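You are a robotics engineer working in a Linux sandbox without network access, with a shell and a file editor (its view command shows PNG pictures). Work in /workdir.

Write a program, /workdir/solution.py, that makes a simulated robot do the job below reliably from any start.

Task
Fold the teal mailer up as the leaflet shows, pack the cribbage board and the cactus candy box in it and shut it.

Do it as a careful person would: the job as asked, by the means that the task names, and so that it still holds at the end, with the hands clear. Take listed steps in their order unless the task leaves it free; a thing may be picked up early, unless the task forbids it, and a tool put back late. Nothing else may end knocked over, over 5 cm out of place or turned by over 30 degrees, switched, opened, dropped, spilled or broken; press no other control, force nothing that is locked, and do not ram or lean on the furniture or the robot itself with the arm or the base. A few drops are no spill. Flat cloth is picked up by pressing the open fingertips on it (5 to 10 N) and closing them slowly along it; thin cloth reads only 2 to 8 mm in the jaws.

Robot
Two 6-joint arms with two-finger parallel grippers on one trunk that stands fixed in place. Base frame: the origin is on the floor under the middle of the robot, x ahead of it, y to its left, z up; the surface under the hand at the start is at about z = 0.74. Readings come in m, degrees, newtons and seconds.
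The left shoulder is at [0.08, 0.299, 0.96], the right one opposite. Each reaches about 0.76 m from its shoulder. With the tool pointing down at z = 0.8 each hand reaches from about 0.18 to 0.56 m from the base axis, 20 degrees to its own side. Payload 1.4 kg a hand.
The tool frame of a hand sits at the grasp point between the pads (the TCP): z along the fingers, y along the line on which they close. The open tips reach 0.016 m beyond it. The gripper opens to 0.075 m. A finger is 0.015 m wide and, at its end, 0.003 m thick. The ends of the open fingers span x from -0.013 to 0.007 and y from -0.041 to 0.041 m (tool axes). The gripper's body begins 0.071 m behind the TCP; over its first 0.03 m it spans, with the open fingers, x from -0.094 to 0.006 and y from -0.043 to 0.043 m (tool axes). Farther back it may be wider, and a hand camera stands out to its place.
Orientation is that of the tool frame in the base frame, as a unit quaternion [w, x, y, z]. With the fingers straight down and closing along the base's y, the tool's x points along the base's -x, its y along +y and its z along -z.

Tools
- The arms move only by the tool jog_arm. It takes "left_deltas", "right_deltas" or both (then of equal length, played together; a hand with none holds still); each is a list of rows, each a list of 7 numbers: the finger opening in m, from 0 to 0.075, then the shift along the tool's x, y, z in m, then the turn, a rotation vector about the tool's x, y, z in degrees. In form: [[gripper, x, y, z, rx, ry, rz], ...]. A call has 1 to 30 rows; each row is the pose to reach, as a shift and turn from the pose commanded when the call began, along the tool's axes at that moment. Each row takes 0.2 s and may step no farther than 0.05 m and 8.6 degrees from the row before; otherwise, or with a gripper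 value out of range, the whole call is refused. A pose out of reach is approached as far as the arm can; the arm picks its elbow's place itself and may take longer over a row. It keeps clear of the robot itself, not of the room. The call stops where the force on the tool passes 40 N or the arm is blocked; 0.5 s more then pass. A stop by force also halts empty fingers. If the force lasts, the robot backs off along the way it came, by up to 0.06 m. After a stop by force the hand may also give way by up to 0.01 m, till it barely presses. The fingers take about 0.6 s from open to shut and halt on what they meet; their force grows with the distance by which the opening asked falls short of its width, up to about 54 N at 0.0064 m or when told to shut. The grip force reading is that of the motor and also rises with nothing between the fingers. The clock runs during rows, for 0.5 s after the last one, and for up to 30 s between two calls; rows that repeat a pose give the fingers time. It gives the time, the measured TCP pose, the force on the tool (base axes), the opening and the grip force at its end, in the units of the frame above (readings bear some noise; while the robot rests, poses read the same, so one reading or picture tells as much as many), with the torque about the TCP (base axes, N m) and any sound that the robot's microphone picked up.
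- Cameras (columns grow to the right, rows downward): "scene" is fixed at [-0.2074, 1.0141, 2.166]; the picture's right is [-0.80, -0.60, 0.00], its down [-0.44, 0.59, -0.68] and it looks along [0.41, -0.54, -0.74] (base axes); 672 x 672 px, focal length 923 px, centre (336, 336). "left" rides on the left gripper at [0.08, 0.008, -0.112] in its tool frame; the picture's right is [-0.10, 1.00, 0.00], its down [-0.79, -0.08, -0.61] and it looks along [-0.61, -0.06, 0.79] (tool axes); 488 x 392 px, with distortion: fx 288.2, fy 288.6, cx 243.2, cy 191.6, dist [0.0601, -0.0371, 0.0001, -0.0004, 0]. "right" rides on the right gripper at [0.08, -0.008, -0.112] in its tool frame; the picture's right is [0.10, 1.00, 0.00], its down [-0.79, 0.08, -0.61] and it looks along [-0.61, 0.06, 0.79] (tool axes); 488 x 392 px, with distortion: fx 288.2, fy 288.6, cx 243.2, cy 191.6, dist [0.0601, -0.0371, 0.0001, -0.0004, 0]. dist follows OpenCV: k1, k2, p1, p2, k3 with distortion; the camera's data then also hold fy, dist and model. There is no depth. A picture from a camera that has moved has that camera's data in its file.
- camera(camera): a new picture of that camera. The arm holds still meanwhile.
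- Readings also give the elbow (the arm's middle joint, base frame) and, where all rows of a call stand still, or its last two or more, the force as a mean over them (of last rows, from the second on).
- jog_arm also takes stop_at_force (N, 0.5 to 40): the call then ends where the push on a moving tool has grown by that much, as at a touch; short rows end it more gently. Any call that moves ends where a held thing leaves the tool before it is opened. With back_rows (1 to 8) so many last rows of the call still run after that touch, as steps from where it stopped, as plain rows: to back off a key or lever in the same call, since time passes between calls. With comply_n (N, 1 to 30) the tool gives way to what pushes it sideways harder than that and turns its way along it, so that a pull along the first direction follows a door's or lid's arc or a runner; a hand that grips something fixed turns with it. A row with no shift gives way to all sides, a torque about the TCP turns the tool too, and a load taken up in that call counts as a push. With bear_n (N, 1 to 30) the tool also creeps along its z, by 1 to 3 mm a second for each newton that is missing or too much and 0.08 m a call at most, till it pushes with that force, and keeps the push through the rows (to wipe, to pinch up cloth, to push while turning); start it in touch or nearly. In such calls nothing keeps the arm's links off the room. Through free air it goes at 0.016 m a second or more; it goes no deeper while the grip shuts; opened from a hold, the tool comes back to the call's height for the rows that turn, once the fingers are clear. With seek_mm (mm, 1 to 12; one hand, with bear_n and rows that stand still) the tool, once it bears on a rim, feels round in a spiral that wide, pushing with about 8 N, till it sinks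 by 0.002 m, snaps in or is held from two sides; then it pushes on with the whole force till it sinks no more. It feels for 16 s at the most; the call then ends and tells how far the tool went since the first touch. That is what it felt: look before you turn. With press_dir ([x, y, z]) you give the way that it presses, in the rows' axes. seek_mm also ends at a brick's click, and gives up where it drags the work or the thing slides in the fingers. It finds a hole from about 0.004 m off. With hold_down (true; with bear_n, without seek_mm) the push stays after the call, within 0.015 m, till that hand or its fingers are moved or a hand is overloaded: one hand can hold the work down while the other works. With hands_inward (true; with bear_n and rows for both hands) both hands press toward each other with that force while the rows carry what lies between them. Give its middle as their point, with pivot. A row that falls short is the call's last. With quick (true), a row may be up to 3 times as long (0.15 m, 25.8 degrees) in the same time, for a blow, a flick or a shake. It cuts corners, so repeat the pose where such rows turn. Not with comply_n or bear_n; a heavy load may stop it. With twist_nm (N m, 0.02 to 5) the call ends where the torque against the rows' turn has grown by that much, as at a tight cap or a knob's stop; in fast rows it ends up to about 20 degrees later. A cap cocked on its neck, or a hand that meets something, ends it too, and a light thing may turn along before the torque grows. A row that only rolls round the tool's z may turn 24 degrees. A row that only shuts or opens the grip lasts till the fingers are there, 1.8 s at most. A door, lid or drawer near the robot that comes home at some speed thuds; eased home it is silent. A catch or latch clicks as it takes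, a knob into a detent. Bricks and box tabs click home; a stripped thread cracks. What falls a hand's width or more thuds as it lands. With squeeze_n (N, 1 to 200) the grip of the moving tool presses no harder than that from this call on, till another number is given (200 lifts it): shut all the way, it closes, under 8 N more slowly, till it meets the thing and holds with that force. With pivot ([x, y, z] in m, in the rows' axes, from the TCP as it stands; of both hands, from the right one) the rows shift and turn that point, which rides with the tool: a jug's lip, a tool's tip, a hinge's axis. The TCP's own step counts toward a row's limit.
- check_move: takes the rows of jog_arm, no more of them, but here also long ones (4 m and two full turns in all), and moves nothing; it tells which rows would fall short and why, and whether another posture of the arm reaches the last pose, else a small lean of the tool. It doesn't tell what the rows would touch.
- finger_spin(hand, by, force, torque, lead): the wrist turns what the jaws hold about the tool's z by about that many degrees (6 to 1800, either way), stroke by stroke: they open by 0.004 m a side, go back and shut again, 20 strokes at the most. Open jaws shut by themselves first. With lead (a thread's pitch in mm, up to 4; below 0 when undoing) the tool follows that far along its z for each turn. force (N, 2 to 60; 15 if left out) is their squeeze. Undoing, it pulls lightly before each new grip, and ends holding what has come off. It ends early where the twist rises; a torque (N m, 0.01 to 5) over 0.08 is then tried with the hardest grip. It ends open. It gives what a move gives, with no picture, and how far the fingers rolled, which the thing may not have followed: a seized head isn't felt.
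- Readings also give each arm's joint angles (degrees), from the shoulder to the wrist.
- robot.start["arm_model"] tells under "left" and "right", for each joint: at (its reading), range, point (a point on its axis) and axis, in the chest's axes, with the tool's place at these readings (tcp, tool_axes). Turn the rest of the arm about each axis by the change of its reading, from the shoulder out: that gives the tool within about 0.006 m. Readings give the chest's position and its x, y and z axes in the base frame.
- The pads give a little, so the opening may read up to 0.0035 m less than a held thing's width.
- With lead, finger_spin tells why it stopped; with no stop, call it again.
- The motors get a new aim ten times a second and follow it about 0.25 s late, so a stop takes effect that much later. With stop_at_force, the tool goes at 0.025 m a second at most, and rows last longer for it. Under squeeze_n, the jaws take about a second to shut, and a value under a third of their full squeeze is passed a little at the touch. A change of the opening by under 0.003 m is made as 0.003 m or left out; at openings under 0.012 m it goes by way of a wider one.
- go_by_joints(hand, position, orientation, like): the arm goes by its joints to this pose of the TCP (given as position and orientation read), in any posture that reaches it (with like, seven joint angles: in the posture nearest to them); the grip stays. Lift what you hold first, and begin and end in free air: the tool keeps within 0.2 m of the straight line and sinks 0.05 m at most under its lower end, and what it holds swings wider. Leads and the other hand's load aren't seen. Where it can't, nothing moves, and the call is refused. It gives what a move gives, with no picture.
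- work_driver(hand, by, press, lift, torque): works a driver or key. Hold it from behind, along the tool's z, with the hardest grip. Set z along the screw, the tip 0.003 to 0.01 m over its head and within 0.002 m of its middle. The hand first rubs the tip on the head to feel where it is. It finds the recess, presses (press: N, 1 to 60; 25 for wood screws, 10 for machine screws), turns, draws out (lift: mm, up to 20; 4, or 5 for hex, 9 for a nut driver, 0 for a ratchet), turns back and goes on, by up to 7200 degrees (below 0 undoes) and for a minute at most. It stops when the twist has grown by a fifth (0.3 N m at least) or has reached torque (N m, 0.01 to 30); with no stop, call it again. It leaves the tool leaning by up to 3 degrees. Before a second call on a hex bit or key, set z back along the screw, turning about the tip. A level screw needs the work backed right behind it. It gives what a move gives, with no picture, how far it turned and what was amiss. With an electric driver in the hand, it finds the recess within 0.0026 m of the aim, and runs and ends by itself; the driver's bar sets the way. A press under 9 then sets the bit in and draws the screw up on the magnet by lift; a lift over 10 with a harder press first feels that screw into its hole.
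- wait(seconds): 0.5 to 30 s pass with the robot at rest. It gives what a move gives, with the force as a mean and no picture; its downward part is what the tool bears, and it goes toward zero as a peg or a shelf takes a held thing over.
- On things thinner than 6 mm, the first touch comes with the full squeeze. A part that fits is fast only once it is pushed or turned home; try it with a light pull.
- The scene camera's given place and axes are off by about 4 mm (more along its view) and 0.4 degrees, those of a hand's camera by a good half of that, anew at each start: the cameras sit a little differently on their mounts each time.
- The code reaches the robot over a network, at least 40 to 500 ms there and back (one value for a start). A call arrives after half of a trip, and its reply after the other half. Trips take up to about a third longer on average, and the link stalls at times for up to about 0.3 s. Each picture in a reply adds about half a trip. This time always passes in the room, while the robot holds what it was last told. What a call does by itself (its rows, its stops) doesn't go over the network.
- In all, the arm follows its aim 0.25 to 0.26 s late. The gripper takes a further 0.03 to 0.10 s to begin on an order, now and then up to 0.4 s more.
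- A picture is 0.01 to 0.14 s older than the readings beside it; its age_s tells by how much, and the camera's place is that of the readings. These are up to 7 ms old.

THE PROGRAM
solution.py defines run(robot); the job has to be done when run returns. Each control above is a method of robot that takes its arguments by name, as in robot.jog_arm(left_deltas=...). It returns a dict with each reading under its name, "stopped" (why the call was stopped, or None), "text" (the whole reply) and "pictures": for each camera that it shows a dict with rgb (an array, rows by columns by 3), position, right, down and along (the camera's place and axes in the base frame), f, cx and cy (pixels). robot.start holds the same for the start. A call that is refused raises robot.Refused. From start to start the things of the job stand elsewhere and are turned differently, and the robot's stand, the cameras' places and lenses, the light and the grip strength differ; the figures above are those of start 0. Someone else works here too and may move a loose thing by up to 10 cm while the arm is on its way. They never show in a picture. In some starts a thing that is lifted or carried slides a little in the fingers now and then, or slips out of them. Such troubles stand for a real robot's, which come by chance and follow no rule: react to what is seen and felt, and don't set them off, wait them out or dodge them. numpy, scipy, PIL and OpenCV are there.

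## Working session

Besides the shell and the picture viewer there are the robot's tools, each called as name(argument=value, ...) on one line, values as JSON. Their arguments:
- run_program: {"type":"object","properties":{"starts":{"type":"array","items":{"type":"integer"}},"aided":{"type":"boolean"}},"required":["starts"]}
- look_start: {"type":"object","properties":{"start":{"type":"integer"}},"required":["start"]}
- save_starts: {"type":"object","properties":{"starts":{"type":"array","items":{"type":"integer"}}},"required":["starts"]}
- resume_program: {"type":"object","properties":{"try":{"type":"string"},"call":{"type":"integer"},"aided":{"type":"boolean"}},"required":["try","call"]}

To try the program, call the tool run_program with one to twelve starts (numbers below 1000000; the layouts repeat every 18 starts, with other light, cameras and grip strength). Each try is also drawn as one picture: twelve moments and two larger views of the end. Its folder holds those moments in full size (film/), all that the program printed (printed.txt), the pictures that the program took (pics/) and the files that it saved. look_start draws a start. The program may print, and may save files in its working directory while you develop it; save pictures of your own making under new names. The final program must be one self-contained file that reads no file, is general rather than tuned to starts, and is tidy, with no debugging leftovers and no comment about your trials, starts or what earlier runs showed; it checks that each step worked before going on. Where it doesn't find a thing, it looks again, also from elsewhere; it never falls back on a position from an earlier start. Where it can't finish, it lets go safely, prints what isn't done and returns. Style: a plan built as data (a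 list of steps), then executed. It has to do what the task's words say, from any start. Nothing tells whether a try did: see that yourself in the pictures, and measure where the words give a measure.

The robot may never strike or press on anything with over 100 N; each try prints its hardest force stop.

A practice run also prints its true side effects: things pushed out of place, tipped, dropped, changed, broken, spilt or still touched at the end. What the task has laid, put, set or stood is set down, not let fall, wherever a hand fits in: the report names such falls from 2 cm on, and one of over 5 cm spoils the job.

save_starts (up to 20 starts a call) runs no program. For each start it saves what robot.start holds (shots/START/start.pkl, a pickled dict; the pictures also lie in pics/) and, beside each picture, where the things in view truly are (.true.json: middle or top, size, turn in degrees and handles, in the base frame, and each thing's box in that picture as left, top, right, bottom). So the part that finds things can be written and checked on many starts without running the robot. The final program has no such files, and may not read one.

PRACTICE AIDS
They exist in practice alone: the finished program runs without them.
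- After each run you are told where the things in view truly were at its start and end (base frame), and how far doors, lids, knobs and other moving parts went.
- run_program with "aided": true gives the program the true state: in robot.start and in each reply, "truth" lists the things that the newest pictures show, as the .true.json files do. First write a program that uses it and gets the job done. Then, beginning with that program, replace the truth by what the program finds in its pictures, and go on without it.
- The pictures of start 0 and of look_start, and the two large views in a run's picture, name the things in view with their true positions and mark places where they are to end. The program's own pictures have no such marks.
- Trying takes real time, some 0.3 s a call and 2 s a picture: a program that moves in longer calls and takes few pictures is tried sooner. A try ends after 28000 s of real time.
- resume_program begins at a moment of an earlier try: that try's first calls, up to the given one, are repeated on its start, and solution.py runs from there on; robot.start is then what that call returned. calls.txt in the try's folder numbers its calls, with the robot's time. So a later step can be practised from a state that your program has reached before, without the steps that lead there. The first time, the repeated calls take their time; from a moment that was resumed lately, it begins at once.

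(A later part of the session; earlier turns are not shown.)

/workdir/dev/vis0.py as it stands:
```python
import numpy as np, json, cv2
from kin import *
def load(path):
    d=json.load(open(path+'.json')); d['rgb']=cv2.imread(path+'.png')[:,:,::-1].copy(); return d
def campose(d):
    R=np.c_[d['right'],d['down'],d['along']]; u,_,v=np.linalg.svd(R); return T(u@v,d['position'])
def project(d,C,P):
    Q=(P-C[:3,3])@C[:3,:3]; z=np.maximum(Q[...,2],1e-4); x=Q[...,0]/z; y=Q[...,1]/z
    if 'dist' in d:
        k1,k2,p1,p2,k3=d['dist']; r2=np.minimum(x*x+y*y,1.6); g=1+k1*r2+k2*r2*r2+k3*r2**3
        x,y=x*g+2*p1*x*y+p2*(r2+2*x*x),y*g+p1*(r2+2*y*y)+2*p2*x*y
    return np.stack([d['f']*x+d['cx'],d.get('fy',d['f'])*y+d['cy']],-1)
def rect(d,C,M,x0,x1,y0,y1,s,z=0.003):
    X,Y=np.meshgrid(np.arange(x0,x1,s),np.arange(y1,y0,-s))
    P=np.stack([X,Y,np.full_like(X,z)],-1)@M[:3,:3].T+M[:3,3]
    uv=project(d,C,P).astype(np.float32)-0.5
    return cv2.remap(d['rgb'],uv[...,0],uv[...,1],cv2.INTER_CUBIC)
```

```bash
cd /workdir; cat dev/bot3.py dev/ops.py
```

```text
from lib import *
from est import *
from card import truthM, short
import warnings, os, glob; warnings.simplefilter('ignore')
KJ=np.array([80,80,80,10,10,10.]); DB=np.radians([.2,.6,.6,.5,.5,.4])
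def fmt(v,k=1): return '['+' '.join(f'{a:.{k}f}' for a in v)+']'
class Abort(Exception): pass
class Bot3(Bot):
    def __init__(s,robot):
        super().__init__(robot); s.w=World(s.arm); w=s.w
        M=truthM(robot.start['truth']); w.x[48:51]=M[:3,3]; w.x[53]=np.arctan2(M[1,0],M[0,0]); s.M0=M
        s.qd={h:s.qr(h) for h in H}; s.des={h:s.tip(h) for h in H}; s.dirn={h:np.zeros(6) for h in H}; s.F={h:np.zeros(3) for h in H}
        s.at={h:np.zeros(3) for h in H}; s.ang={}; s.bias={h:np.zeros(6) for h in H}; s.npic=0; s.seen={}
        for h in H: w.see_tips(h,robot.start['pictures'][h],inv(s.pose(h)@TIP)@campose(robot.start['pictures'][h]))
    def ckpt(s,name):
        d={k:v for k,v in s.__dict__.items() if k not in('r','log','last')}; d['last']={k:v for k,v in s.last.items() if k!='pictures'}
        os.makedirs('/workdir/ck',exist_ok=True); pickle.dump(d,open(f"/workdir/ck/{name}.pkl",'wb')); print('ckpt',name,'t',s.last['time'])
    @classmethod
    def load(c,robot,name):
        s=c.__new__(c); s.__dict__.update(pickle.load(open(f"/workdir/ck/{name}.pkl",'rb'))); s.r=robot; s.log=[]; s.__dict__.setdefault('bias',{h:np.zeros(6) for h in H})
        s.M0=s.M; print('resume',name,s.last['time'],robot.start.get('time')); return s
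    @property
    def M(s): return s.w.box()
    def qr(s,h): return s.arm[h].ik(s.pose(h),s.q(h))[0]
    def tip(s,h): return s.w.tip(h,s.qr(h))
    def P(s,p,z,x,off=(0,0,0)): return s.M@T(tool(z,x),np.array(p,float)/1000)@T(None,-np.array(off,float)/1000)
    def note(s,tr):
        for t in tr:
            if 'now' in t: s.ang[short(t['name'])]=t['now']
            s.seen[t['name']]=t
    def look(s,h,cheat=True,quiet=False):
        d=s.cam(h); s.note(s.truth.values()); s.truth={}; w=s.w
        if cheat:
            for n,a in s.ang.items():
                if abs(a)>.7 or abs(w.angles()[n])>.7: w.set_angle(n,a,1)
        s.npic+=1; s.log[-1]['ang']=dict(s.ang); s.log[-1]['w']=(w.x.copy(),w.P.copy())
        if h=='scene': return w.fit(h,d,None,campose(d),draw=f'fit{s.npic:03d}.png')
        m=inv(s.pose(h)@TIP)@campose(d); q=s.qr(h)
        if s.last[h+'_finger_gap']>.0745 and len(w.shift[h])<4: w.see_tips(h,d,m)
        w.moved(h,q); A=inv(s.M)@s.tip(h); i=w.fit(h,d,q,w.mount(h,m),draw=f'fit{s.npic:03d}.png'); B=inv(s.M)@s.tip(h)
        if not quiet or not i['ok']: print(f"  look{s.npic} {h[0]} {i['n']}/{i['of']} chi{i['chi']:.0f}",fmt((B-A)[:3,3]*1000),'' if i['ok'] else 'BAD')
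        for k in H: s.des[k]=w.tip(k,s.qd[k])
        return i
    def go(s,left=None,right=None,gl=None,gr=None,Fl=None,Fr=None,v=.03,w=6,hold=1,ff=1.,free=True,Tl=None,Tr=None,**kw):
        way={h:([p] if isinstance(p,np.ndarray) else list(p)) for h,p in (('left',left),('right',right)) if p is not None}
        Fn={}
        for h,F in(('left',Fl),('right',Fr)):
            if F is not None: way.setdefault(h,[s.des[h]]); Fn[h]=np.array(F,float).reshape(-1,3)@s.M[:3,:3].T
        if not way: return s.move(gl=gl,gr=gr,hold=hold)
        n=max(len(p) for p in way.values()); Fw={}
        for h in way:
            way[h]=[s.des[h]]+way[h]+[way[h][-1]]*(n-len(way[h])); f=list(Fn.get(h,[s.F[h]])); Fw[h]=[s.F[h]]+f+[f[-1]]*(n-len(f))
        rows={h:[] for h in way}; g=dict(left=gl,right=gr); gw={h:[s.grip[h]]+list(g[h])+[g[h][-1]]*n for h in way if np.ndim(g[h])}; gr_={h:[] for h in gw}
        s.__dict__.setdefault('Tq',{h:np.zeros(3) for h in H}); T0=dict(s.Tq)
        for h,t in(('left',Tl),('right',Tr)):
            if t is not None: s.Tq[h]=s.M[:3,:3]@np.array(t,float)
        for i in range(n):
            k=max(1,int(np.ceil(max(max(d[0]/v,d[1]/w,np.linalg.norm(Fw[h][i+1]-Fw[h][i])/2.5) for h in way for d in [dist(way[h][i],way[h][i+1])])-1e-6)))
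            for h in way: rows[h]+=[(interp(way[h][i],way[h][i+1],(j+1)/k),Fw[h][i]+(Fw[h][i+1]-Fw[h][i])*(j+1)/k) for j in range(k)]
            for h in gw: gr_[h]+=[gw[h][i]+(gw[h][i+1]-gw[h][i])*(j+1)/k for j in range(k)]
        out={}; g.update(gr_); gl,gr=g['left'],g['right']
        for h in way:
            q=s.qd[h]; o=[]; bad=0
            for j,(G,F) in enumerate(rows[h]):
                qn,e=s.w.ik(h,G,q); dq=qn-q; q=qn; bad=max(bad,e)
                s.dirn[h]=np.clip(s.dirn[h]+dq/np.radians(.15),-1,1)
                Mq,J,_=s.arm[h].fk(q,True); Jt=J[:3]+np.cross(J[3:].T,Mq[:3,:3]@(s.at[h]+[0,0,.016])).T
                o.append(s.arm[h].fk(q+s.bias[h]+ff*DB*s.dirn[h]+(Jt.T@F+J[3:].T@(T0[h]+(s.Tq[h]-T0[h])*min(1,(j+1)/3)))/KJ))
            if bad>1e-3: print('   IK fails',h,round(bad,3),np.degrees(q).round())
            s.qd[h]=q; s.des[h]=G; s.F[h]=F; out[h]=o
        if s.__dict__.get('chk',1):
            import plan
            Mi=inv(s.M); worst={}; N=len(rows[h])
            for j in range(N-1,-1,-3):
                st={h:rows[h][j] if h in rows else (s.des[h],s.F[h]) for h in H}
                c=plan.check(s.M,s.ang,{h:(Mi@st[h][0],1000*(s.grip[h] if g[h] is None else g[h][j] if h in gw else g[h]),Mi[:3,:3]@st[h][1]) for h in H},{h:s.qd[h] for h in H})
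                for n,v in c.items(): worst[n]=min(worst.get(n,v),v)
            wn=' '.join(f'{n}={v:.0f}({t})' for n,(v,t) in worst.items() if n[1:] in('joint','shelf','arm','ands') and v<(5 if n[1:]=='joint' else 12))
            if wn and wn!=s.__dict__.get('wn'): print('   warn',wn)
            s.wn=wn
            if min(worst['lshelf'][0],worst['rshelf'][0])<8 or worst['hands'][0]<0: raise Abort
        r=s.move(**out,gl=gl,gr=gr,v=.048,w=8.4,hold=hold,**kw); s.note(r.get('truth',[]))
        if s.log[-1]['kind']=='stop':
            if not kw: s.show('STOP'); raise Abort
            for h in way: s.qd[h]=s.qr(h); s.des[h]=s.tip(h); s.F[h]=np.zeros(3)
        else:
            for h in way:
                if not s.F[h].any() and free: s.bias[h]=np.clip(s.bias[h]+s.qd[h]-s.qr(h),-rad(3),rad(3))
        return r
    def show(s,tag,hs=H,off=(0,0,0)):
        Mi=inv(s.M); o=tag; off=np.r_[np.array(off)/1000,1]
        for h in hs:
            p=(Mi@s.tip(h)@off)[:3]*1000; d=(Mi@s.des[h]@off)[:3]*1000
            o+=f" |{h[0]}{fmt(p)} e{fmt(p-d)} F{fmt(Mi[:3,:3]@s.last[h+'_wrist_force'],0)}"
            if s.grip[h]>0 or s.last[h+'_finger_gap']>.001: o+=f" g{s.last[h+'_finger_gap']*1000:.1f}/{s.last[h+'_finger_force']:.0f}"
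        T_={short(t['name']):t for t in s.last.get('truth',[])}
        m=T_.get('tm')
        if m:
            d=(inv(s.M0)@[*m['centre'],1])[:3]*1000; y=(m['yaw']-np.degrees(np.arctan2(s.M0[1,0],s.M0[0,0]))+270)%360-180 if 0 else (m['yaw']-np.degrees(np.arctan2(s.M0[1,0],s.M0[0,0]))+180)%360-180
            if np.abs(d[:2]).max()>1.9 or abs(y)>1.2 or m['tilt']: o+=f" |M{fmt(d,0)} {y:.0f} t{m['tilt']}"
        o+=' '+' '.join(f"{n}={t['now']:.0f}" for n,t in sorted(T_.items()) if abs(t.get('now',0))>.7)
        print(o)
def ori(az,lx=0,ly=0): return rv(rad([-ly,lx,0]))@tool((0,0,-1),(np.cos(rad(az)),np.sin(rad(az)),0))
def pose(p,o,off=(0,0,0)): return T(ori(*o),np.array(p,float)/1000)@T(None,-np.array(off,float)/1000)
def boxpose(x,y,yaw): return T(Rz(yaw),(x,y,.74))
def at(ang,n,x,y,z=0): return (frames(ang)[n]@[x/1000,y/1000,z/1000,1])[:3]*1000
def Q(s,p,o,off=(0,0,0)): return s.M@pose(p,o,off)
Bot3.Q=Q
def where(s):
    M=s.M; t=s.seen.get('teal mailer',{}); print('  box est',fmt(M[:3,3]*1000),round(np.degrees(np.arctan2(M[1,0],M[0,0])),1),'true',t.get('centre'),t.get('yaw'))
Bot3.where=where
def cheat_box(s):
    t=s.seen['teal mailer']; w=s.w
    for i,v,sd in((48,t['centre'][0],.002),(49,t['centre'][1],.002),(53,rad(t['yaw']),rad(1))): w.reset(i,v,sd)
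Bot3.cheat_box=cheat_box
def drag2(b,Mt,N=6,mu=.6,r=.135):
    M0=b.M; th=np.degrees(logR(Mt[:3,:3]@M0[:3,:3].T)[2]); u=M0[:3,:3]@[-r,0,0]
    loc={h:inv(M0)@np.r_[M0[:3,3]+s*u+[0,0,.003],1] for h,s in zip(H,(1,-1))}
    R={'left':ori(170),'right':ori(190)}
    G=lambda M,h,dz=0:T(R[h],(M@loc[h])[:3]+[0,0,dz])
    b.go(**{h:G(M0,h,.05) for h in H},gl=0,gr=0); b.look('left',quiet=True); b.look('right',quiet=True)
    b.go(**{h:G(M0,h,.004) for h in H}); b.go(**{h:G(M0,h) for h in H},Fl=(0,0,-N),Fr=(0,0,-N),v=.005)
    loc={h:inv(M0)@np.r_[b.tip(h)[:2,3],.743,1] for h in H}
    for it in range(2):
        p={h:b.tip(h)[:3,3] for h in H}; a=loc['left']-loc['right']; c=p['left']-p['right']
        yaw=np.degrees(np.arctan2(c[1],c[0])-np.arctan2(a[1],a[0])); mid=(p['left']+p['right'])/2-Rz(yaw)@(loc['left']+loc['right'])[:3]/2
        M1=boxpose(mid[0],mid[1],yaw); d=dist(M1,Mt); print('  drag',fmt(mid*1000),round(yaw,1))
        if it: break
        n=max(1,int(d[1]/8)); Ms=[interp(M1,Mt,k/n) for k in range(n+1)]
        F={h:[] for h in H}
        for h in H:
            for A,B in zip(Ms,Ms[1:]):
                v=((B-A)@loc[h])[:3]; v[2]=0; v=v/max(np.linalg.norm(v),.003)*mu*N+[0,0,-N]; F[h].append(b.M[:3,:3].T@v)
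        b.go(**{h:[G(M,h) for M in Ms] for h in H},Fl=[F['left'][0]]+F['left'],Fr=[F['right'][0]]+F['right'],v=.015); b.show('drag')
    cur={h:T(R[h],b.tip(h)[:3,3]) for h in H}
    b.go(**cur,Fl=(0,0,-N),Fr=(0,0,-N),hold=0); b.go(**{h:T(None,(0,0,.05))@cur[h] for h in H},Fl=(0,0,0),Fr=(0,0,0))
    w=b.w; w.x[48:50]=mid[:2]; w.x[53]=rad(yaw); w.loosen(15,8); b.look('left'); b.look('right'); b.where()
def corner(o,d,gap=0,soft=.15):
    """finger-end corner that leads along d (box frame), in tool mm"""
    v=ori(*o).T@np.array(d,float); v/=np.linalg.norm(v)
    return np.array([7*np.clip(v[0]/soft,-1,1),(gap/2+3)*np.clip(v[1]/soft,-1,1),0])

def guarded(f):
    def run(robot):
        try: f(robot)
        except Abort: print('ABORT')
    return run
def home(h,z=.86): s=1 if h=='left' else -1; return T(ori(180),(.33,s*.33,z))
from bot3 import *
A=np.array; L='left'; R='right'; Z=A((0,0,1.))
def here(b,h,off=(0,0,0)): return (inv(b.M)@b.tip(h)@np.r_[A(off)/1000,1])[:3]*1000
def hol(g): return A((0,g/2+3,0))
def stroke(b,x,roll,g1,Fd=19,Flat=5):
    """first stroke on the flat front wall"""
    Q=b.Q; o=lambda a:(180,0,a); lif=A((0,-37.5,0)); ye=-114.6
    b.go(left=Q((x,ye-6,25),o(-4),lif),gl=.075); b.look(L,quiet=1)
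    b.go(left=Q((x,ye-6,5),o(-4),lif)); b.look(L,quiet=1); b.at[L]=lif/1000
    b.go(left=Q((x,ye-6,-1),o(-4),lif),Fl=(0,0,-2),v=.005,hold=0)
    b.go(left=Q((x,ye+9,-1),o(-4),lif),Fl=(0,2,-2),v=.005)
    p=here(b,L,hol(75)); p[2]=3; b.at[L]=A((0,.028,0))
    b.go(left=Q(p,o(-2.3),hol(75)),Fl=(0,0,-Fd),hold=0); b.go(Fl=(0,Flat,-Fd),hold=0)
    b.go(left=Q(p,o(-2.3),hol(75)),gl=.069,hold=2); b.show('sq',[L],hol(72)); p[1]-=2
    rollup(b,p,-2.3,roll,69,g1,3); b.w.x[48:51]+=b.M[:3,1]*.006; leave(b,p,roll,g1)
def rollup(b,p,a0,a1,g0,g1,parts=1,lx=0):
    o=lambda a:(180,lx*max(a,0)/a1,a); b.at[L]=hol(g0)/1000
    for t in np.split(np.linspace(0,1,7)[1:],parts):
        an=a0+(a1-a0)*t; gs=g0+(g1-g0)*t
        b.go(left=[b.Q(p-[0,4*k,0],o(a),hol(g+2)) for k,a,g in zip(t,an,gs)],gl=list(gs/1000),Tl=(-.4,0,0),w=2.5); b.show(f'r{an[-1]:.0f}',[L],hol(gs[-1]+2))
def leave(b,p,a,g,back=22):
    o=lambda a:(180,0,a); p=here(b,L,hol(g+2)); p[2]=3
    b.go(left=b.Q(p,o(a-back),hol(g+2)),Tl=(0,0,0),Fl=(0,0,-8),hold=0)
    b.go(left=b.Q(p+[0,2,0],o(a-back),hol(75)),gl=.075,hold=2)
    b.go(left=b.Q(p+[0,4,8],o(0),hol(75)),Fl=(0,0,0)); b.show('up',[L]); b.w.loosen(4,2); b.look(L); b.where()
def seat(b,x,d,Fd):
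    o=(180,0,-1); p=A((x,-51.5+d+3,3.)); b.at[L]=hol(75)/1000
    b.go(left=b.Q(p+4*Z,o,hol(75)),gl=.075); b.go(left=b.Q(p,o,hol(75)),Fl=(0,0,-Fd),v=.005,hold=0); return p,o
def stroke2(b,x,roll,d=11,Fd=18):
    p,o=seat(b,x,d,Fd); g=63*np.cos(rad(b.ang['fw']))+d-5; b.go(Fl=(0,3,-Fd),hold=0)
    b.go(left=b.Q(p-[0,1,0],o,hol(g+2)),gl=g/1000,hold=3); b.show('sq',[L],hol(g+2)); p[1]-=2
    rollup(b,p,0,roll,g,g-11,3,-8); leave(b,p,roll,g-11)
def shut(b,x,end,d=5,Fd=15):
    p,o=seat(b,x,d,Fd); g=63*np.cos(rad(b.ang['fw']))+d; oo=lambda a:(180,0,a)
    b.go(left=b.Q(p,o,hol(g)),gl=g/1000,hold=2); b.show('sq',[L],hol(g)); p[1]=-51.5+1.5+3
    for t in np.split(np.linspace(0,1,7)[1:],3):
        gs=g*(1-t); an=2+8*t
        b.go(left=[b.Q(p,oo(a),hol(k+3)) for a,k in zip(an,gs)],gl=list(gs/1000),v=.003,hold=2); b.show('close',[L],hol(gs[-1]+3))
    b.at[L]=np.zeros(3); c=A((x,-51.5,1.5)); off=(0,0,3)
    b.go(left=b.Q(c,oo(end),off),Fl=(0,0,-10),Tl=(-.4,0,0),w=2.5); b.show('end',[L],off)
    b.go(left=b.Q(c,oo(0),off),Fl=(0,0,-5),Tl=(0,0,0),w=2.5); b.show('back',[L],off)
    b.go(gl=.03,hold=3); b.go(left=b.Q(c+80*Z,oo(0)),Fl=(0,0,0)); b.show('up',[L]); b.w.loosen(4,2); b.look(L); b.where()
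def contact(ang,n,E,u,o,s):
    """pose data of a closed fingertip pushing panel n's outer face; E edge point, u direction edge->crease (panel coords)"""
    f=frames(ang)[n]; e=at(ang,n,*E); nz=f[:3,2]; a=ori(*o)[:,2]; uu=f[:3,:2]@A(u,float)
    p=e+s*(a if a@nz<0 else uu); return p,corner(o,nz),nz
def sweep(b,h,angf,n,E,u,of,angles,s=15,T=2,Nr=0,other={},**kw):
    Ps=[];Fs=[]
    for a in angles:
        p,c,nz=contact(angf(a),n,E,u,of(a),s); Ps.append(b.Q(p,of(a),c)); Fs.append(nz*T+Nr*frames(angf(a))[n][:3,:2]@A(u,float))
    b.at[h]=np.zeros(3); b.go(**{h:Ps,'F'+h[0]:Fs},**other,**kw); return c
def press(b,h,p,o,F,look=True):
    c=corner(o,(0,0,-1)); p=A(p,float); b.at[h]=c/1000
    b.go(**{h:b.Q(p+12*Z,o,c)})
    if look: b.look(h,quiet=1)
    b.go(**{h:b.Q(p,o,c)},v=.006,hold=0,free=False); b.go(**{'F'+h[0]:(0,0,-F)},hold=0)
def touch_edge(b,h,p,u,o,c,N,gap=0):
    Q=b.Q; p=A(p,float); u=A(u,float); b.at[h]=A(c)/1000; k=h[0]; mv=lambda P,**kw:b.go(**{h:Q(P,o,c)},**kw)
    mv(p-6*u+14*Z,**{'g'+k:gap}); b.look(h,quiet=1); mv(p-6*u+4*Z,v=.01)
    mv(p-6*u-Z,v=.005,hold=0,**{'F'+k:-2*Z}); mv(p+2*u-Z,v=.004,**{'F'+k:(N+1)*u-2*Z})
```

```bash
cd /workdir; cat dev/card.py dev/lib.py
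```

```text
import numpy as np, cv2
from kin import *
from vis0 import project, campose, load
from scipy.ndimage import map_coordinates
TH=0.003
def sym(half): return half+[(-x,y) for x,y in half[::-1]]
def symy(half): return half+[(x,-y) for x,y in half[::-1]]
def build(outl):
    P={}
    def add(n,par,piv,ax,poly): P[n]=dict(parent=par,piv=np.array([*piv,1.5])/1000,ax=np.array([*ax,0.]),poly=np.array(poly,float)/1000)
    add('base',None,(0,0),(1,0),sym([(88.3,-51.5),(88.3,51.5)]))
    add('fw','base',(0,-51.5),(-1,0),outl['fw'])
    add('bw','base',(0,51.5),(1,0),outl['bw'])
    add('l','bw',(0,114.6),(1,0),outl['l'])
    add('tf','l',(0,214),(1,0),outl['tf'])
    for s,c in((1,'r'),(-1,'l')):
        m=lambda poly,t=1:[(s*x,t*y) for x,y in poly][::s*t]
        add(c+'fe','fw',(s*85,0),(0,-s),m(outl['ear'],-1))
        add(c+'be','bw',(s*85,0),(0,-s),m(outl['ear']))
        add(c+'ow','base',(s*88.3,0),(0,-s),m(outl['ow']))
        add(c+'wt',c+'ow',(s*151.3,0),(0,-s),m(outl['wt']))
        add(c+'iw',c+'wt',(s*158.1,0),(0,-s),m(outl['iw']))
        add(c+'lw','l',(s*77.3,0),(0,-s),m(outl['lw']))
    return P
OUT=dict(fw=sym([(85.5,-114.6),(85.5,-51.5)]),bw=sym([(85.5,51.5),(85.5,114.6)]),l=sym([(78.1,114.6),(78.1,214.2)]),
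 tf=sym([(72.6,214),(72.5,252),(66.4,265.4),(53,271.6)]),
 ear=[(85,55),(128,55),(132.4,58.5),(132.4,96.8),(107,111.4),(85,112.4)],
 ow=symy([(88.3,-53.3),(152.3,-53.1)]),wt=symy([(151.3,-48.8),(158.1,-48.8)]),iw=symy([(158.1,-48.8),(219.5,-45.9)]),
 lw=[(77.3,115.6),(97.9,123.3),(118.5,141.5),(131.2,159.8),(131,189.4),(77.3,208.2)])
PAN=build(OUT)
def frames(ang,PAN=None):
    PAN=PAN or globals()['PAN']
    F={}
    for n,p in PAN.items():
        if p['parent'] is None: F[n]=np.eye(4); continue
        R=rv(p['ax']*np.radians(ang.get(n,0.))); F[n]=F[p['parent']]@T(R,p['piv']-R@p['piv'])
    if ang.get('_root'): A=inv(F[ang['_root']]); F={n:A@f for n,f in F.items()}
    return F
def inside(poly,q,m=0):
    e=np.roll(poly,-1,0)-poly; n=np.c_[e[:,1],-e[:,0]]; n/=np.linalg.norm(n,axis=1)[:,None]
    return (q@n.T-(poly*n).sum(1)<m).all(-1)
def flat_edges(PAN,step=0.004):
    pts=[];nr=[];own=[]
    for n,p in PAN.items():
        poly=p['poly']
        for k,(a,b) in enumerate(zip(poly,np.roll(poly,-1,0))):
            L=np.linalg.norm(b-a); t=(b-a)/L; nn=np.array([t[1],-t[0]]); N=max(1,int(L/step))
            for j in range(N):
                q=a+t*L*(j+.5)/N
                if any(inside(o['poly'],q+nn*0.005) for o in PAN.values()): continue
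                if n=='fw' and abs(q[0])<.014: continue
                if n[1:]=='iw' and abs(q[1])<.011: continue
                pts.append(q);nr.append(nn);own.append((n,k))
    return np.array(pts),np.array(nr),own
def teal(rgb):
    f=rgb.astype(np.float32); return (f[...,1]+f[...,2])/2-f[...,0]
def fit_flat(d,C,M,ranges=(25,15,8,4,3,2),show=False,PAN=PAN):
    """C: camera pose in base; returns camera pose in mailer frame"""
    pts,nr,own=flat_edges(PAN); P=np.c_[pts,np.full(len(pts),TH)]; N=np.c_[nr,np.zeros(len(nr))]
    X0=inv(M)@C; X=X0.copy(); f=d['rgb'].astype(np.float32); te=teal(d['rgb']); val=f.max(2); h,w=te.shape
    rel=te/(val+10)
    for rg in ranges:
        uv=project(d,X,P); tg=project(d,X,P+np.cross([0,0,1],N)*1e-3)-uv; n=np.c_[tg[:,1],-tg[:,0]]; n/=np.linalg.norm(n,axis=1)[:,None]+1e-12
        n*=np.sign(((project(d,X,P+N*1e-3)-uv)*n).sum(1))[:,None]
        s=np.arange(-rg-3,rg+3.1,.5); S=uv[:,None]+n[:,None]*s[None,:,None]-.5
        samp=lambda im:map_coordinates(im,[S[...,1],S[...,0]],order=1,cval=np.nan)
        r=samp(rel); g=samp(np.maximum(te,0))
        sc=g[:,:-4]-g[:,4:]; sc=sc[:,4:-4]
        ok=(r[:,:-12]>.2)&(r[:,12:]<.1)
        sc=np.nan_to_num(sc); j=np.where(ok,sc,0).argmax(1); i=np.arange(len(j)); good=ok[i,j]&(j>0)&(j<sc.shape[1]-1)
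        good&=((P-X[:3,3])@X[:3,2]>0.03)
        out=np.nanmin(np.stack([r[i,np.minimum(j+k,r.shape[1]-1)] for k in (12,14,16,18,20,24)]),0); good&=out<-.12
        j=np.clip(j,1,sc.shape[1]-2); a,b,c=sc[i,j-1],sc[i,j],sc[i,j+1]
        off=s[j+6]+.5*np.clip(.5*(a-c)/np.minimum(a-2*b+c,-1e-6),-1,1)
        tgt=uv+n*(off[:,None]+.3)
        for it in range(4):
            res=lambda Y:((project(d,Y,P[good])-tgt[good])*n[good]).sum(1)
            e=res(X); up=lambda v:X@T(rv(v[3:]),v[:3])
            J=np.array([(res(up(np.eye(6)[k]*1e-5))-e)/1e-5 for k in range(6)]).T
            W=1/(1+(e/max(rg/4,.5))**2)
            D=inv(X0)@X; x=np.r_[D[:3,3],logR(D[:3,:3])]; Pr=np.diag(1/np.array([.015]*3+[.06]*3)**2)
            X=up(-np.linalg.solve(J.T@(J*W[:,None])+Pr,J.T@(W*e)+Pr@x))
    e=res(X)
    return X,dict(n=int(good.sum()),rms=float(np.sqrt(np.median(e**2))),tgt=tgt,good=good,own=own,P=P,N=N)
def backproj(d,X,uv,z=TH):
    K=np.array([[d['f'],0,d['cx']],[0,d.get('fy',d['f']),d['cy']],[0,0,1]])
    q=cv2.undistortPoints(np.array(uv,float).reshape(-1,1,2),K,np.array(d.get('dist',np.zeros(5)),float)).reshape(-1,2)
    r=np.c_[q,np.ones(len(q))]@X[:3,:3].T
    return X[:3,3]+r*((z-X[2,3])/r[:,2])[:,None]
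NOM={'fw':(0,-82.7),'bw':(0,83.4),'l':(0,164.6),'tf':(0,242.1),'rfe':(107.55,-81.5),'rbe':(107.55,81.6),'row':(120,0),'rwt':(154.9,0),'riw':(188.8,0),'rlw':(100.3,164.2)}
for _k in list(NOM):
    if _k[0]=='r': NOM['l'+_k[1:]]=(-NOM[_k][0],NOM[_k][1])
def short(n): return ''.join(w[0] for w in n.replace('teal mailer ','').split())
def truthM(tr):
    """true pose of the flat blank from the parts' centres"""
    A=[];B=[]
    for t in tr:
        if t['name']=='teal mailer': A.append((0,0));B.append(t['centre'][:2]);y=t['yaw']
        elif 'now' in t and abs(t['now'])<2: A.append(NOM[short(t['name'])]);B.append(t['centre'][:2])
    A=np.array(A)/1000;B=np.array(B); a=(A-A.mean(0))@[1,1j];b=(B-B.mean(0))@[1,1j]
    th=np.degrees(np.angle((b*a.conj()).sum())) if len(A)>2 else y
    R=Rz(th); return T(R,[*(B.mean(0)-R[:2,:2]@A.mean(0)),0.74])
import numpy as np, json, pickle
from kin import *
np.set_printoptions(precision=4,suppress=True,linewidth=200)
H=('left','right')
def reading(r,h): return T(q2R(r[h+'_orientation']),r[h+'_position'])
def interp(A,B,t):
    return T(rv(logR(B[:3,:3]@A[:3,:3].T)*t)@A[:3,:3],A[:3,3]*(1-t)+B[:3,3]*t)
def dist(A,B): return np.linalg.norm(A[:3,3]-B[:3,3]),np.degrees(np.linalg.norm(logR(B[:3,:3]@A[:3,:3].T)))
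class Bot:
    def __init__(s,robot):
        s.r=robot; s.last=robot.start
        s.cmd={h:reading(s.last,h) for h in H}; s.grip={h:0.075 for h in H}
        s.arm={h:Arm(pickle.load(open('/workdir/shots/0/start.pkl','rb')),h) for h in H}
        s.truth={}; s.log=[]
    def rec(s,kind,**k):
        s.log.append(dict(kind=kind,cmd={h:s.cmd[h].copy() for h in H},r={a:b for a,b in s.last.items() if a not in('pictures','text','arm_model')},**k))
    def save(s): pickle.dump(s.log,open('log.pkl','wb'))
    def pose(s,h): return reading(s.last,h)
    def q(s,h): return np.radians(np.array(s.last[h+'_joint angles'])[IDX])
    def move(s,left=None,right=None,gl=None,gr=None,v=0.03,w=6,hold=0,**kw):
        way={h:([p] if isinstance(p,np.ndarray) else list(p)) for h,p in (('left',left),('right',right)) if p is not None}
        gs={}
        for h,g in (('left',gl),('right',gr)):
            if g is not None:
                gs[h]=list(np.atleast_1d(g)); s.grip[h]=gs[h][-1]; way.setdefault(h,[s.cmd[h]])
        n=max(len(p) for p in way.values())
        for h in way: way[h]=[s.cmd[h]]+way[h]+[way[h][-1]]*(n-len(way[h]))
        rows={h:[] for h in way}; gap={h:[] for h in way}
        for i in range(n):
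            k=max(1,int(np.ceil(max(max(d[0]/v,d[1]/w) for d in (dist(way[h][i],way[h][i+1]) for h in way))-1e-6)))
            for h in way: rows[h]+=[interp(way[h][i],way[h][i+1],(j+1)/k) for j in range(k)]; gap[h]+=[gs[h][min(i,len(gs[h])-1)] if h in gs else s.grip[h]]*k
        for h in way: rows[h]+=[rows[h][-1]]*hold; gap[h]+=gap[h][-1:]*hold
        N=len(rows[h])
        for a in range(0,N,30):
            args={}
            for h in way:
                Ci=inv(s.cmd[h]); out=[]
                for P,g in zip(rows[h][a:a+30],gap[h][a:a+30]):
                    D=Ci@P; out.append([float(g),*map(float,D[:3,3]),*map(float,np.degrees(logR(D[:3,:3])))])
                args[h+'_deltas']=out
            r=s.r.jog_arm(**args,**kw); s.last=r
            for h in way: s.cmd[h]=rows[h][a:a+30][-1]
            extra={k:x for k,x in r.items() if not k.startswith(('left_','right_','chest')) and k not in('text','time','truth','pictures','stopped') and 'joints allow' not in k and 'stops so far' not in k}
            if extra: print('   !',str(extra)[:230])
            if r['stopped'] or any('out of reach' in k for k in r):
                for h in way: s.cmd[h]=s.pose(h)
                s.rec('stop'); break
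            s.rec('move')
        return r
    def goj(s,h,G):
        q,e=s.arm[h].ik(G)
        like=np.degrees(np.insert(q,2,0)).tolist()
        s.last=s.r.go_by_joints(hand=h,position=G[:3,3].tolist(),orientation=R2q(G[:3,:3]),like=like); s.cmd[h]=G
        return s.last
    def cam(s,c):
        r=s.r.camera(camera=c)
        for t in r.get('truth',[]): s.truth[t['name'].replace('teal mailer ','')]=t
        s.rec('cam',cam=c,pic=r['pictures'][c]); return r['pictures'][c]
    def show(s,tag,hs=H):
        for h in hs:
            P=s.pose(h); C=s.cmd[h]
            Mi=inv(getattr(s,'M',np.eye(4))); tip=lambda A:(Mi@A@[0,0,.016,1])[:3]*1000
            print(tag,h[0],'tip',tip(P).round(1),'err',(tip(P)-tip(C)).round(1),'F',(Mi[:3,:3]@s.last[h+'_wrist_force']).round(1),'gap',s.last[h+'_finger_gap'])
    def tr(s):
        T_={t['name'].replace('teal mailer ',''):t for t in s.last.get('truth',[])}
        s.truth.update(T_)
        m=T_.get('teal mailer',{})
        print('   T',m.get('centre'),m.get('yaw'),m.get('tilt'),' '.join(f"{''.join(w[0] for w in n.split())}={t['now']:.0f}" for n,t in sorted(T_.items()) if 'now' in t and abs(t['now'])>0.7))
```

```bash
cd /workdir; cat dev/plan.py dev/hand.py dev/kin.py; cat /tmp/e.py; ls pics start0/pics
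```

```text
import numpy as np, pickle, cv2
from kin import *; from card import PAN,frames; from hand import *
from scipy.spatial import ConvexHull, cKDTree
from functools import lru_cache
rad=np.radians; TIP=T(None,[0,0,.016]); H=('left','right')
_st=pickle.load(open('/workdir/shots/0/start.pkl','rb')); ARM={h:Arm(_st,h) for h in H}
KJ=np.array([80,80,80,10,10,10.])
def ori(az,lx=0,ly=0): return rv(rad([-ly,lx,0]))@tool((0,0,-1),(np.cos(rad(az)),np.sin(rad(az)),0))
def pose(p,o,off=(0,0,0)): return T(ori(*o),np.array(p,float)/1000)@T(None,-np.array(off,float)/1000)
def surf(v,step):
    out=[v]
    for t in ConvexHull(v).simplices:
        a,b,c=v[t]; n=int(np.ceil(max(np.linalg.norm(b-a),np.linalg.norm(c-a),np.linalg.norm(c-b))/step))
        i,j=np.meshgrid(np.arange(n+1),np.arange(n+1)); k=i+j<=n; out.append(a+np.outer(i[k],b-a)/n+np.outer(j[k],c-a)/n)
    p=np.concatenate(out); _,i=np.unique(np.round(p/step*1.3),axis=0,return_index=True); return np.r_[v,p[i]]
@lru_cache(None)
def cloud(g,h):
    P=hand_parts(g/1000,h); pts=[surf(v,.004 if k[0]=='f' and k[2] in'01' else .008) for k,v in P.items()]
    return np.concatenate(pts),np.concatenate([[k]*len(p) for k,p in zip(P,pts)])
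EDG={}
for n,p in PAN.items():
    e=np.roll(p['poly'],-1,0)-p['poly']; nn=np.c_[e[:,1],-e[:,0]]; nn/=np.linalg.norm(nn,axis=1)[:,None]; EDG[n]=(nn,(p['poly']*nn).sum(1))
def panel_dist(P,F):
    D=[]
    for n,f in F.items():
        L=(P-f[:3,3])@f[:3,:3]; d2=(L[:,:2]@EDG[n][0].T-EDG[n][1]).max(1); dz=np.abs(L[:,2]-.0015)-.0015
        D.append(np.hypot(np.maximum(d2,0),np.maximum(dz,0))+np.minimum(np.maximum(d2,dz),0))
    D.append(P[:,2]); return np.array(D)
def capsules(h,q):
    M,J,p=ARM[h].fk(q,True); A=J[3:].T; G=M@TIP; up=np.cross(A[2],p[3]-p[2]); up/=np.linalg.norm(up); ln=lambda a,b,r,n:[(*(a+(b-a)*t),r) for t in np.linspace(0,1,n)]
    s=A[4]*np.sign(A[4]@(p[4]-p[5]))
    return np.array(ln(p[1],p[2],.045,6)+ln(p[2]-up*.05,p[3],.04,9)+ln(p[3]-A[3]*.015,p[3]+A[3]*.015,.042,2)+ln(p[4]+s*.015,p[4]+s*.035,.04,2))
def solve(h,G,q=None):
    q1,e=ARM[h].ik(G@inv(TIP),q,n=40)
    if e>1e-3 and q is not None: q1,e=ARM[h].ik(G@inv(TIP),None,n=40)
    return q1,e
def margin(h,q): l=ARM[h].lim; return np.degrees(np.minimum(q-l[:,0],l[:,1]-q))
def check(M,ang,hands,qs=None):
    """hands: {h:(pose in box frame, gap mm, force in box frame)} -> dict of (value, what)"""
    F=frames(ang); names=list(F)+['table']; r={}; W={}; qs={} if qs is None else qs
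    for h,(G,g,Fo) in hands.items():
        c,lab=cloud(int(g),h); P=c@G[:3,:3].T+G[:3,3]; far=np.linalg.norm(c,axis=1) if g<10 else -c[:,2]
        D=panel_dist(P,F)*1000; k=far>.012 if not np.any(Fo) or g>10 else far>.024; need=np.minimum(far*1000/60,1)[k]; S=D[:,k]/need; i,j=np.unravel_index(S.argmin(),S.shape)
        r[h[0]+'card']=(S[i,j],f'{lab[k][j]}/{names[i]}'); r[h[0]+'pen']=(np.maximum(10-S.min(0),0).mean(),'')
        q,e=solve(h,M@G,qs.get(h)); qs[h]=q
        Mq,J,_=ARM[h].fk(q,True); Jt=J[:3]+np.cross(J[3:].T,Mq[:3,2]*.016).T; qc=q+Jt.T@(M[:3,:3]@np.array(Fo,float))/KJ
        m=np.minimum(margin(h,q),margin(h,qc)); m[2]=min(m[2],np.degrees(min(q[2],qc[2]))-25); r[h[0]+'joint']=(m.min()-e*1000,f'J{m.argmin()+1}')
        r[h[0]+'flex']=(25-np.degrees(np.abs(qc-q)[3:]).max(),'')
        Gc=ARM[h].fk(qc)@TIP; Pw=np.r_[P@M[:3,:3].T+M[:3,3],(c@Gc[:3,:3].T+Gc[:3,3])[far>.05]][::2]; cap=np.r_[capsules(h,q),capsules(h,qc)]; W[h]=(Pw,cap)
        A=np.r_[np.c_[Pw,np.zeros(len(Pw))],cap[np.r_[6:19,25:38]]]
        r[h[0]+'shelf']=((np.hypot(np.maximum(A[:,0]-.14,0),np.maximum(np.abs(A[:,2]-.87)-.025,0))-A[:,3]).min()*1000,'')
        cb=(cap[6:19,:3]-M[:3,3])@M[:3,:3]; Dc=(panel_dist(cb,F)-cap[6:19,3])*1000; r[h[0]+'arm']=(Dc.min(),names[Dc.min(1).argmin()])
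    if len(W)==2:
        (a,ca),(b,cb)=W.values(); ta,tb=cKDTree(a),cKDTree(b)
        d=[ta.query(b,distance_upper_bound=.06)[0].min(),(ta.query(cb[:,:3])[0]-cb[:,3]).min(),(tb.query(ca[:,:3])[0]-ca[:,3]).min(),(np.linalg.norm(ca[:,None,:3]-cb[None,:,:3],axis=2)-ca[:,None,3]-cb[None,:,3]).min()]
        r['hands']=(min(min(d),.06)*1000,['hh','hL-aR','hR-aL','aa'][int(np.argmin(d))])
    return r
WANT=dict(flex=10,card=12,joint=10,shelf=25,arm=20,ands=22)
def path(Ms,states):
    worst={}; cost=0
    for M in Ms:
        qs={}
        for k,(ang,hands) in enumerate(states):
            for n,(v,w) in check(M,ang,hands,qs).items():
                if n[1:]=='pen': cost+=v*20; continue
                cost+=max(0,1-v/WANT[n[1:]])**2 if v>-WANT[n[1:]] else 4-v/WANT[n[1:]]
                if n not in worst or v<worst[n][0]: worst[n]=(v,w,k)
    return cost,worst
def report(w): return ' '.join(f'{n}={v:.0f}({t}@{k})' for n,(v,t,k) in w.items() if v<2*WANT[n[1:]])
def optimise(Ms,make,x0,sd,reg=.02,n=250,seed=0):
    rng=np.random.default_rng(seed); x0=np.array(x0,float); sd=np.array(sd,float)
    f=lambda x:path(Ms,make(x))[0]+reg*(((x-x0)/sd)**2).sum(); x=x0.copy(); c=f(x); s=.6
    for i in range(n):
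        y=x+s*sd*rng.normal(size=len(x))*(rng.random(len(x))<.5); d=f(y)
        if d<c: x,c=y,d; s=min(1,s*1.4)
        else: s=max(.08,s*.96)
    x=np.round(x); c,w=path(Ms,make(x)); print(x.astype(int).tolist(),round(c,2),report(w),flush=True); return x
def boxpose(x,y,yaw): return T(Rz(yaw),(x,y,.74))
def at(ang,n,x,y,z=0): return (frames(ang)[n]@[x/1000,y/1000,z/1000,1])[:3]*1000
def draw(M,states,out='/workdir/pics/a.png',views=((0,0),(90,0),(0,89)),sc=.75):
    rows=[]
    for az,el in views:
        V=Rx(el-90)@Rz(-az); row=[]
        for ang,hands in states:
            im=np.full((330,400,3),235,np.uint8); items=[]
            for n,f in frames(ang).items():
                p=PAN[n]['poly']; items.append((np.r_[np.c_[p,0*p[:,0]],np.c_[p,0*p[:,0]+.003]]@f[:3,:3].T+f[:3,3],(150,150,40)))
            for h,(G,g,_) in hands.items():
                col=(90,90,220) if h=='left' else (220,120,90); q,_=solve(h,M@G); Mi=inv(M)
                items+=[(v@G[:3,:3].T+G[:3,3],col) for v in hand_parts(g/1000,h).values()]+[(v@Mi[:3,:3].T+Mi[:3,3],col) for k,v in arm_parts(ARM[h],q).items() if k[0]=='j']
            for v,col in sorted([(v@V.T,c) for v,c in items],key=lambda t:t[0][:,2].mean()):
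                hull=cv2.convexHull(np.c_[200+v[:,0]*1000*sc,(300 if el<45 else 190)-v[:,1]*1000*sc].astype(np.int32)); o=im.copy(); cv2.fillPoly(o,[hull],col); im=cv2.addWeighted(o,.55,im,.45,0); cv2.polylines(im,[hull],True,(30,30,30),1)
            row.append(im)
        rows.append(np.hstack(row))
    cv2.imwrite(out,np.vstack(rows))
def multi(Ms,make,x0s,sd,n=200,reg=.02):
    import os,sys
    for k in(0,1):
        if os.fork()==0:
            for x0 in x0s[k::2]: optimise(Ms,make,x0,sd,reg,n)
    os.wait(); os.wait()
def corner(o,d,gap=0,soft=.15):
    v=ori(*o).T@np.array(d,float); v/=np.linalg.norm(v)
    return np.array([7*np.clip(v[0]/soft,-1,1),(gap/2+3)*np.clip(v[1]/soft,-1,1),0])
def cpose(p,o,d,gap=0): return pose(p,o,corner(o,d,gap))
def report(w): return ' '.join(f'{n}={v:.0f}({t}@{k})' for n,(v,t,k) in w.items() if v<1.4*WANT[n[1:]])
A=np.array
def contact(ang,n,E,u,o,s=15):
    f=frames(ang)[n]; e=at(ang,n,*E); nz=f[:3,2]; a=ori(*o)[:,2]; uu=f[:3,:2]@A(u,float)
    return pose(e+s*(a if a@nz<0 else uu),o,corner(o,nz)),nz
def holder(p,o,F=15): return (cpose(p,o,(0,0,-1)),0,(0,0,-F))
def pusher(ang,n,E,u,o,s=15,T=3): G,nz=contact(ang,n,E,u,o,s); return (G,0,nz*T)
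import numpy as np
from kin import *
def boxv(x,y,z): return np.array([(a,b,c) for a in x for b in y for c in z],float)
def cyl(a,b,r,n=10):
    a=np.array(a,float);b=np.array(b,float); d=(b-a)/np.linalg.norm(b-a); u=np.cross(d,[.3,.5,.8]); u/=np.linalg.norm(u); v=np.cross(d,u)
    ring=r*(np.outer(np.cos(np.arange(n)*2*np.pi/n),u)+np.outer(np.sin(np.arange(n)*2*np.pi/n),v)); return np.r_[a+ring,b+ring]
SEC=[(0,-7,7,3),(-25,-20,7,6),(-50,-48,7,13),(-72,-92,7,26),(-86,-92,7,26)]
def hand_parts(gap,h):
    """convex pieces in the fingertip frame, m"""
    P={}
    for s in(1,-1):
        for k,(a,b) in enumerate(zip(SEC,SEC[1:])):
            P[f"f{'+' if s>0 else '-'}{k}"]=np.concatenate([boxv(c[1:3],(s*gap*500,s*(gap*500+c[3])),c[:1]) for c in(a,b)])
    P['rail']=boxv((-94,6),(-43,43),(-87,-108))
    P['body']=cyl((-44,0,-100),(-44,0,-215),32)
    c=8 if h=='left' else -8
    P['stalk']=cyl((-20,c,-135),(80,c,-135),6,6)
    P['cam']=boxv((66,98),(c-15,c+15),(-122,-152))
    return {k:v/1000 for k,v in P.items()}
def arm_parts(arm,q):
    M,J,p=arm.fk(q,True); A=J[3:].T
    up=np.cross(A[2],p[3]-p[2]); up/=np.linalg.norm(up)
    return dict(upper=cyl(p[1],p[2],.042),elbow=cyl(p[2]-A[2]*.05,p[2]+A[2]*.05,.042),fore=cyl(p[2]-up*.05,p[3],.036),j4=cyl(p[3]-A[3]*.04,p[3]+A[3]*.04,.035),j5=cyl(p[4],p[4]+A[4]*np.sign(A[4]@(p[4]-p[5]))*.055,.036))
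import numpy as np
from scipy.spatial.transform import Rotation as Rot
def rv(v): 
    v=np.asarray(v,float); a=np.linalg.norm(v)
    if a<1e-12: return np.eye(3)
    k=v/a; K=np.array([[0,-k[2],k[1]],[k[2],0,-k[0]],[-k[1],k[0],0]])
    return np.eye(3)+np.sin(a)*K+(1-np.cos(a))*K@K
def logR(R): return Rot.from_matrix(R).as_rotvec()
def Rx(d): return rv([np.radians(d),0,0])
def Ry(d): return rv([0,np.radians(d),0])
def Rz(d): return rv([0,0,np.radians(d)])
def T(R=None,p=(0,0,0)):
    M=np.eye(4)
    if R is not None: M[:3,:3]=R
    M[:3,3]=p; return M
def inv(M): return T(M[:3,:3].T,-M[:3,:3].T@M[:3,3])
def q2R(q): return Rot.from_quat([q[1],q[2],q[3],q[0]]).as_matrix()
def R2q(R):
    q=Rot.from_matrix(R).as_quat(); return [float(q[3]),float(q[0]),float(q[1]),float(q[2])]
DOWN=np.diag([-1.,1,-1])
def tool(z,x):
    z=np.array(z,float); z/=np.linalg.norm(z); x=np.array(x,float); x-=z*(x@z); x/=np.linalg.norm(x)
    return np.c_[x,np.cross(z,x),z]
IDX=[0,1,3,4,5,6]
class Arm:
    def __init__(s,start,hand):
        m=start['arm_model'][hand]; c=np.array(start['chest position'])
        s.q0=np.radians(np.array(m['at'])[IDX]); s.lim=np.radians(np.array(m['range'])[IDX])
        s.pt=np.array(m['point'])[IDX]+c; a=np.array(m['axis'])[IDX]; s.ax=a/np.linalg.norm(a,axis=1)[:,None]
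        R=np.array(m['tool_axes']).T; u,_,v=np.linalg.svd(R)
        s.T0=T(u@v,np.array(m['tcp'])+c)
    def fk(s,q,full=False):
        M=np.eye(4); P=[];A=[]
        for i in range(6):
            P.append(M[:3,:3]@s.pt[i]+M[:3,3]); A.append(M[:3,:3]@s.ax[i])
            R=rv(s.ax[i]*(q[i]-s.q0[i])); M=M@T(R,s.pt[i]-R@s.pt[i])
        M=M@s.T0
        if not full: return M
        P=np.array(P);A=np.array(A)
        J=np.r_[np.cross(A,M[:3,3]-P).T,A.T]
        return M,J,P
    def ik(s,G,q=None,n=60,margin=0):
        if q is None: q=s.seed(G)
        q=np.array(q,float); W=np.array([1,1,1,.2,.2,.2])
        lo=s.lim[:,0]+np.radians(margin);hi=s.lim[:,1]-np.radians(margin)
        for i in range(n):
            M,J,_=s.fk(q,True)
            e=np.r_[G[:3,3]-M[:3,3],logR(G[:3,:3]@M[:3,:3].T)]*W
            if np.linalg.norm(e)<1e-5: break
            J=J*W[:,None]
            d=np.linalg.solve(J.T@J+1e-5*np.eye(6),J.T@e)
            d*=min(1,0.4/np.abs(d).max())
            q=np.clip(q+d,lo,hi)
        return q,np.linalg.norm(e)
    def seed(s,G):
        w=G[:3,3]-0.17*G[:3,2]-s.pt[0]; a=np.arctan2(w[1],w[0])*s.ax[0][2]
        return np.r_[a,np.radians([35,90,50,90,0])]
import sys; sys.path.insert(0,'/workdir/dev')
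from plan import *
Ms=[boxpose(.40,.05,-60),boxpose(.35,.05,-60)]
S=[(6,3,'e'),(25,14,'e'),(42,24,'e'),(56,30,195),(68,22,150),(80,9,103),(110,0,103),(140,-20,103)]
def make(x):
    out=[]
    for k,(b,l,y) in enumerate(S):
        ang=dict(fw=84,bw=b,l=l); t=min(1,k/4); o=A(x[:3])*(1-t)+A(x[3:6])*t
        if y=='e': P=pusher(ang,'tf',(-72.6,224),(1,0),o,22,.5)
        else: n='l' if y>114 else 'bw'; nz=frames(ang)[n][:3,2]; P=(cpose(at(ang,n,x[6],y),o,nz),0,nz*3)
        hs=dict(left=P)
        if b<100: hs['right']=holder((x[10],-30,3),x[7:10])
        out.append((ang,hs))
    return out
multi(Ms,make,[[270,-40,5,270,-42,14,-55,0,30,-5,68],[250,-35,5,260,-42,14,-55,300,30,-5,68]],[15,6,6,15,6,6,8,25,8,8,4],n=130)
def G(x): return [(dict(fw=88),dict(right=(pose((x[3],-52,28+0*a),(x[0],x[1]+a,0)),g,(0,0,0)),left=(pose((-58,226,4),(270,-40,5)),0,(0,0,0)))) for a,g in((0,30),(10,30))]
for az in(0,180): print(report(path(Ms,G([az,0,0,35]))[1]))
pics:
a.png
all0.png
all1.png
leaf.png
m.png

start0/pics:
000_left.json
000_left.png
000_right.json
000_right.png
000_scene.json
000_scene.png
```

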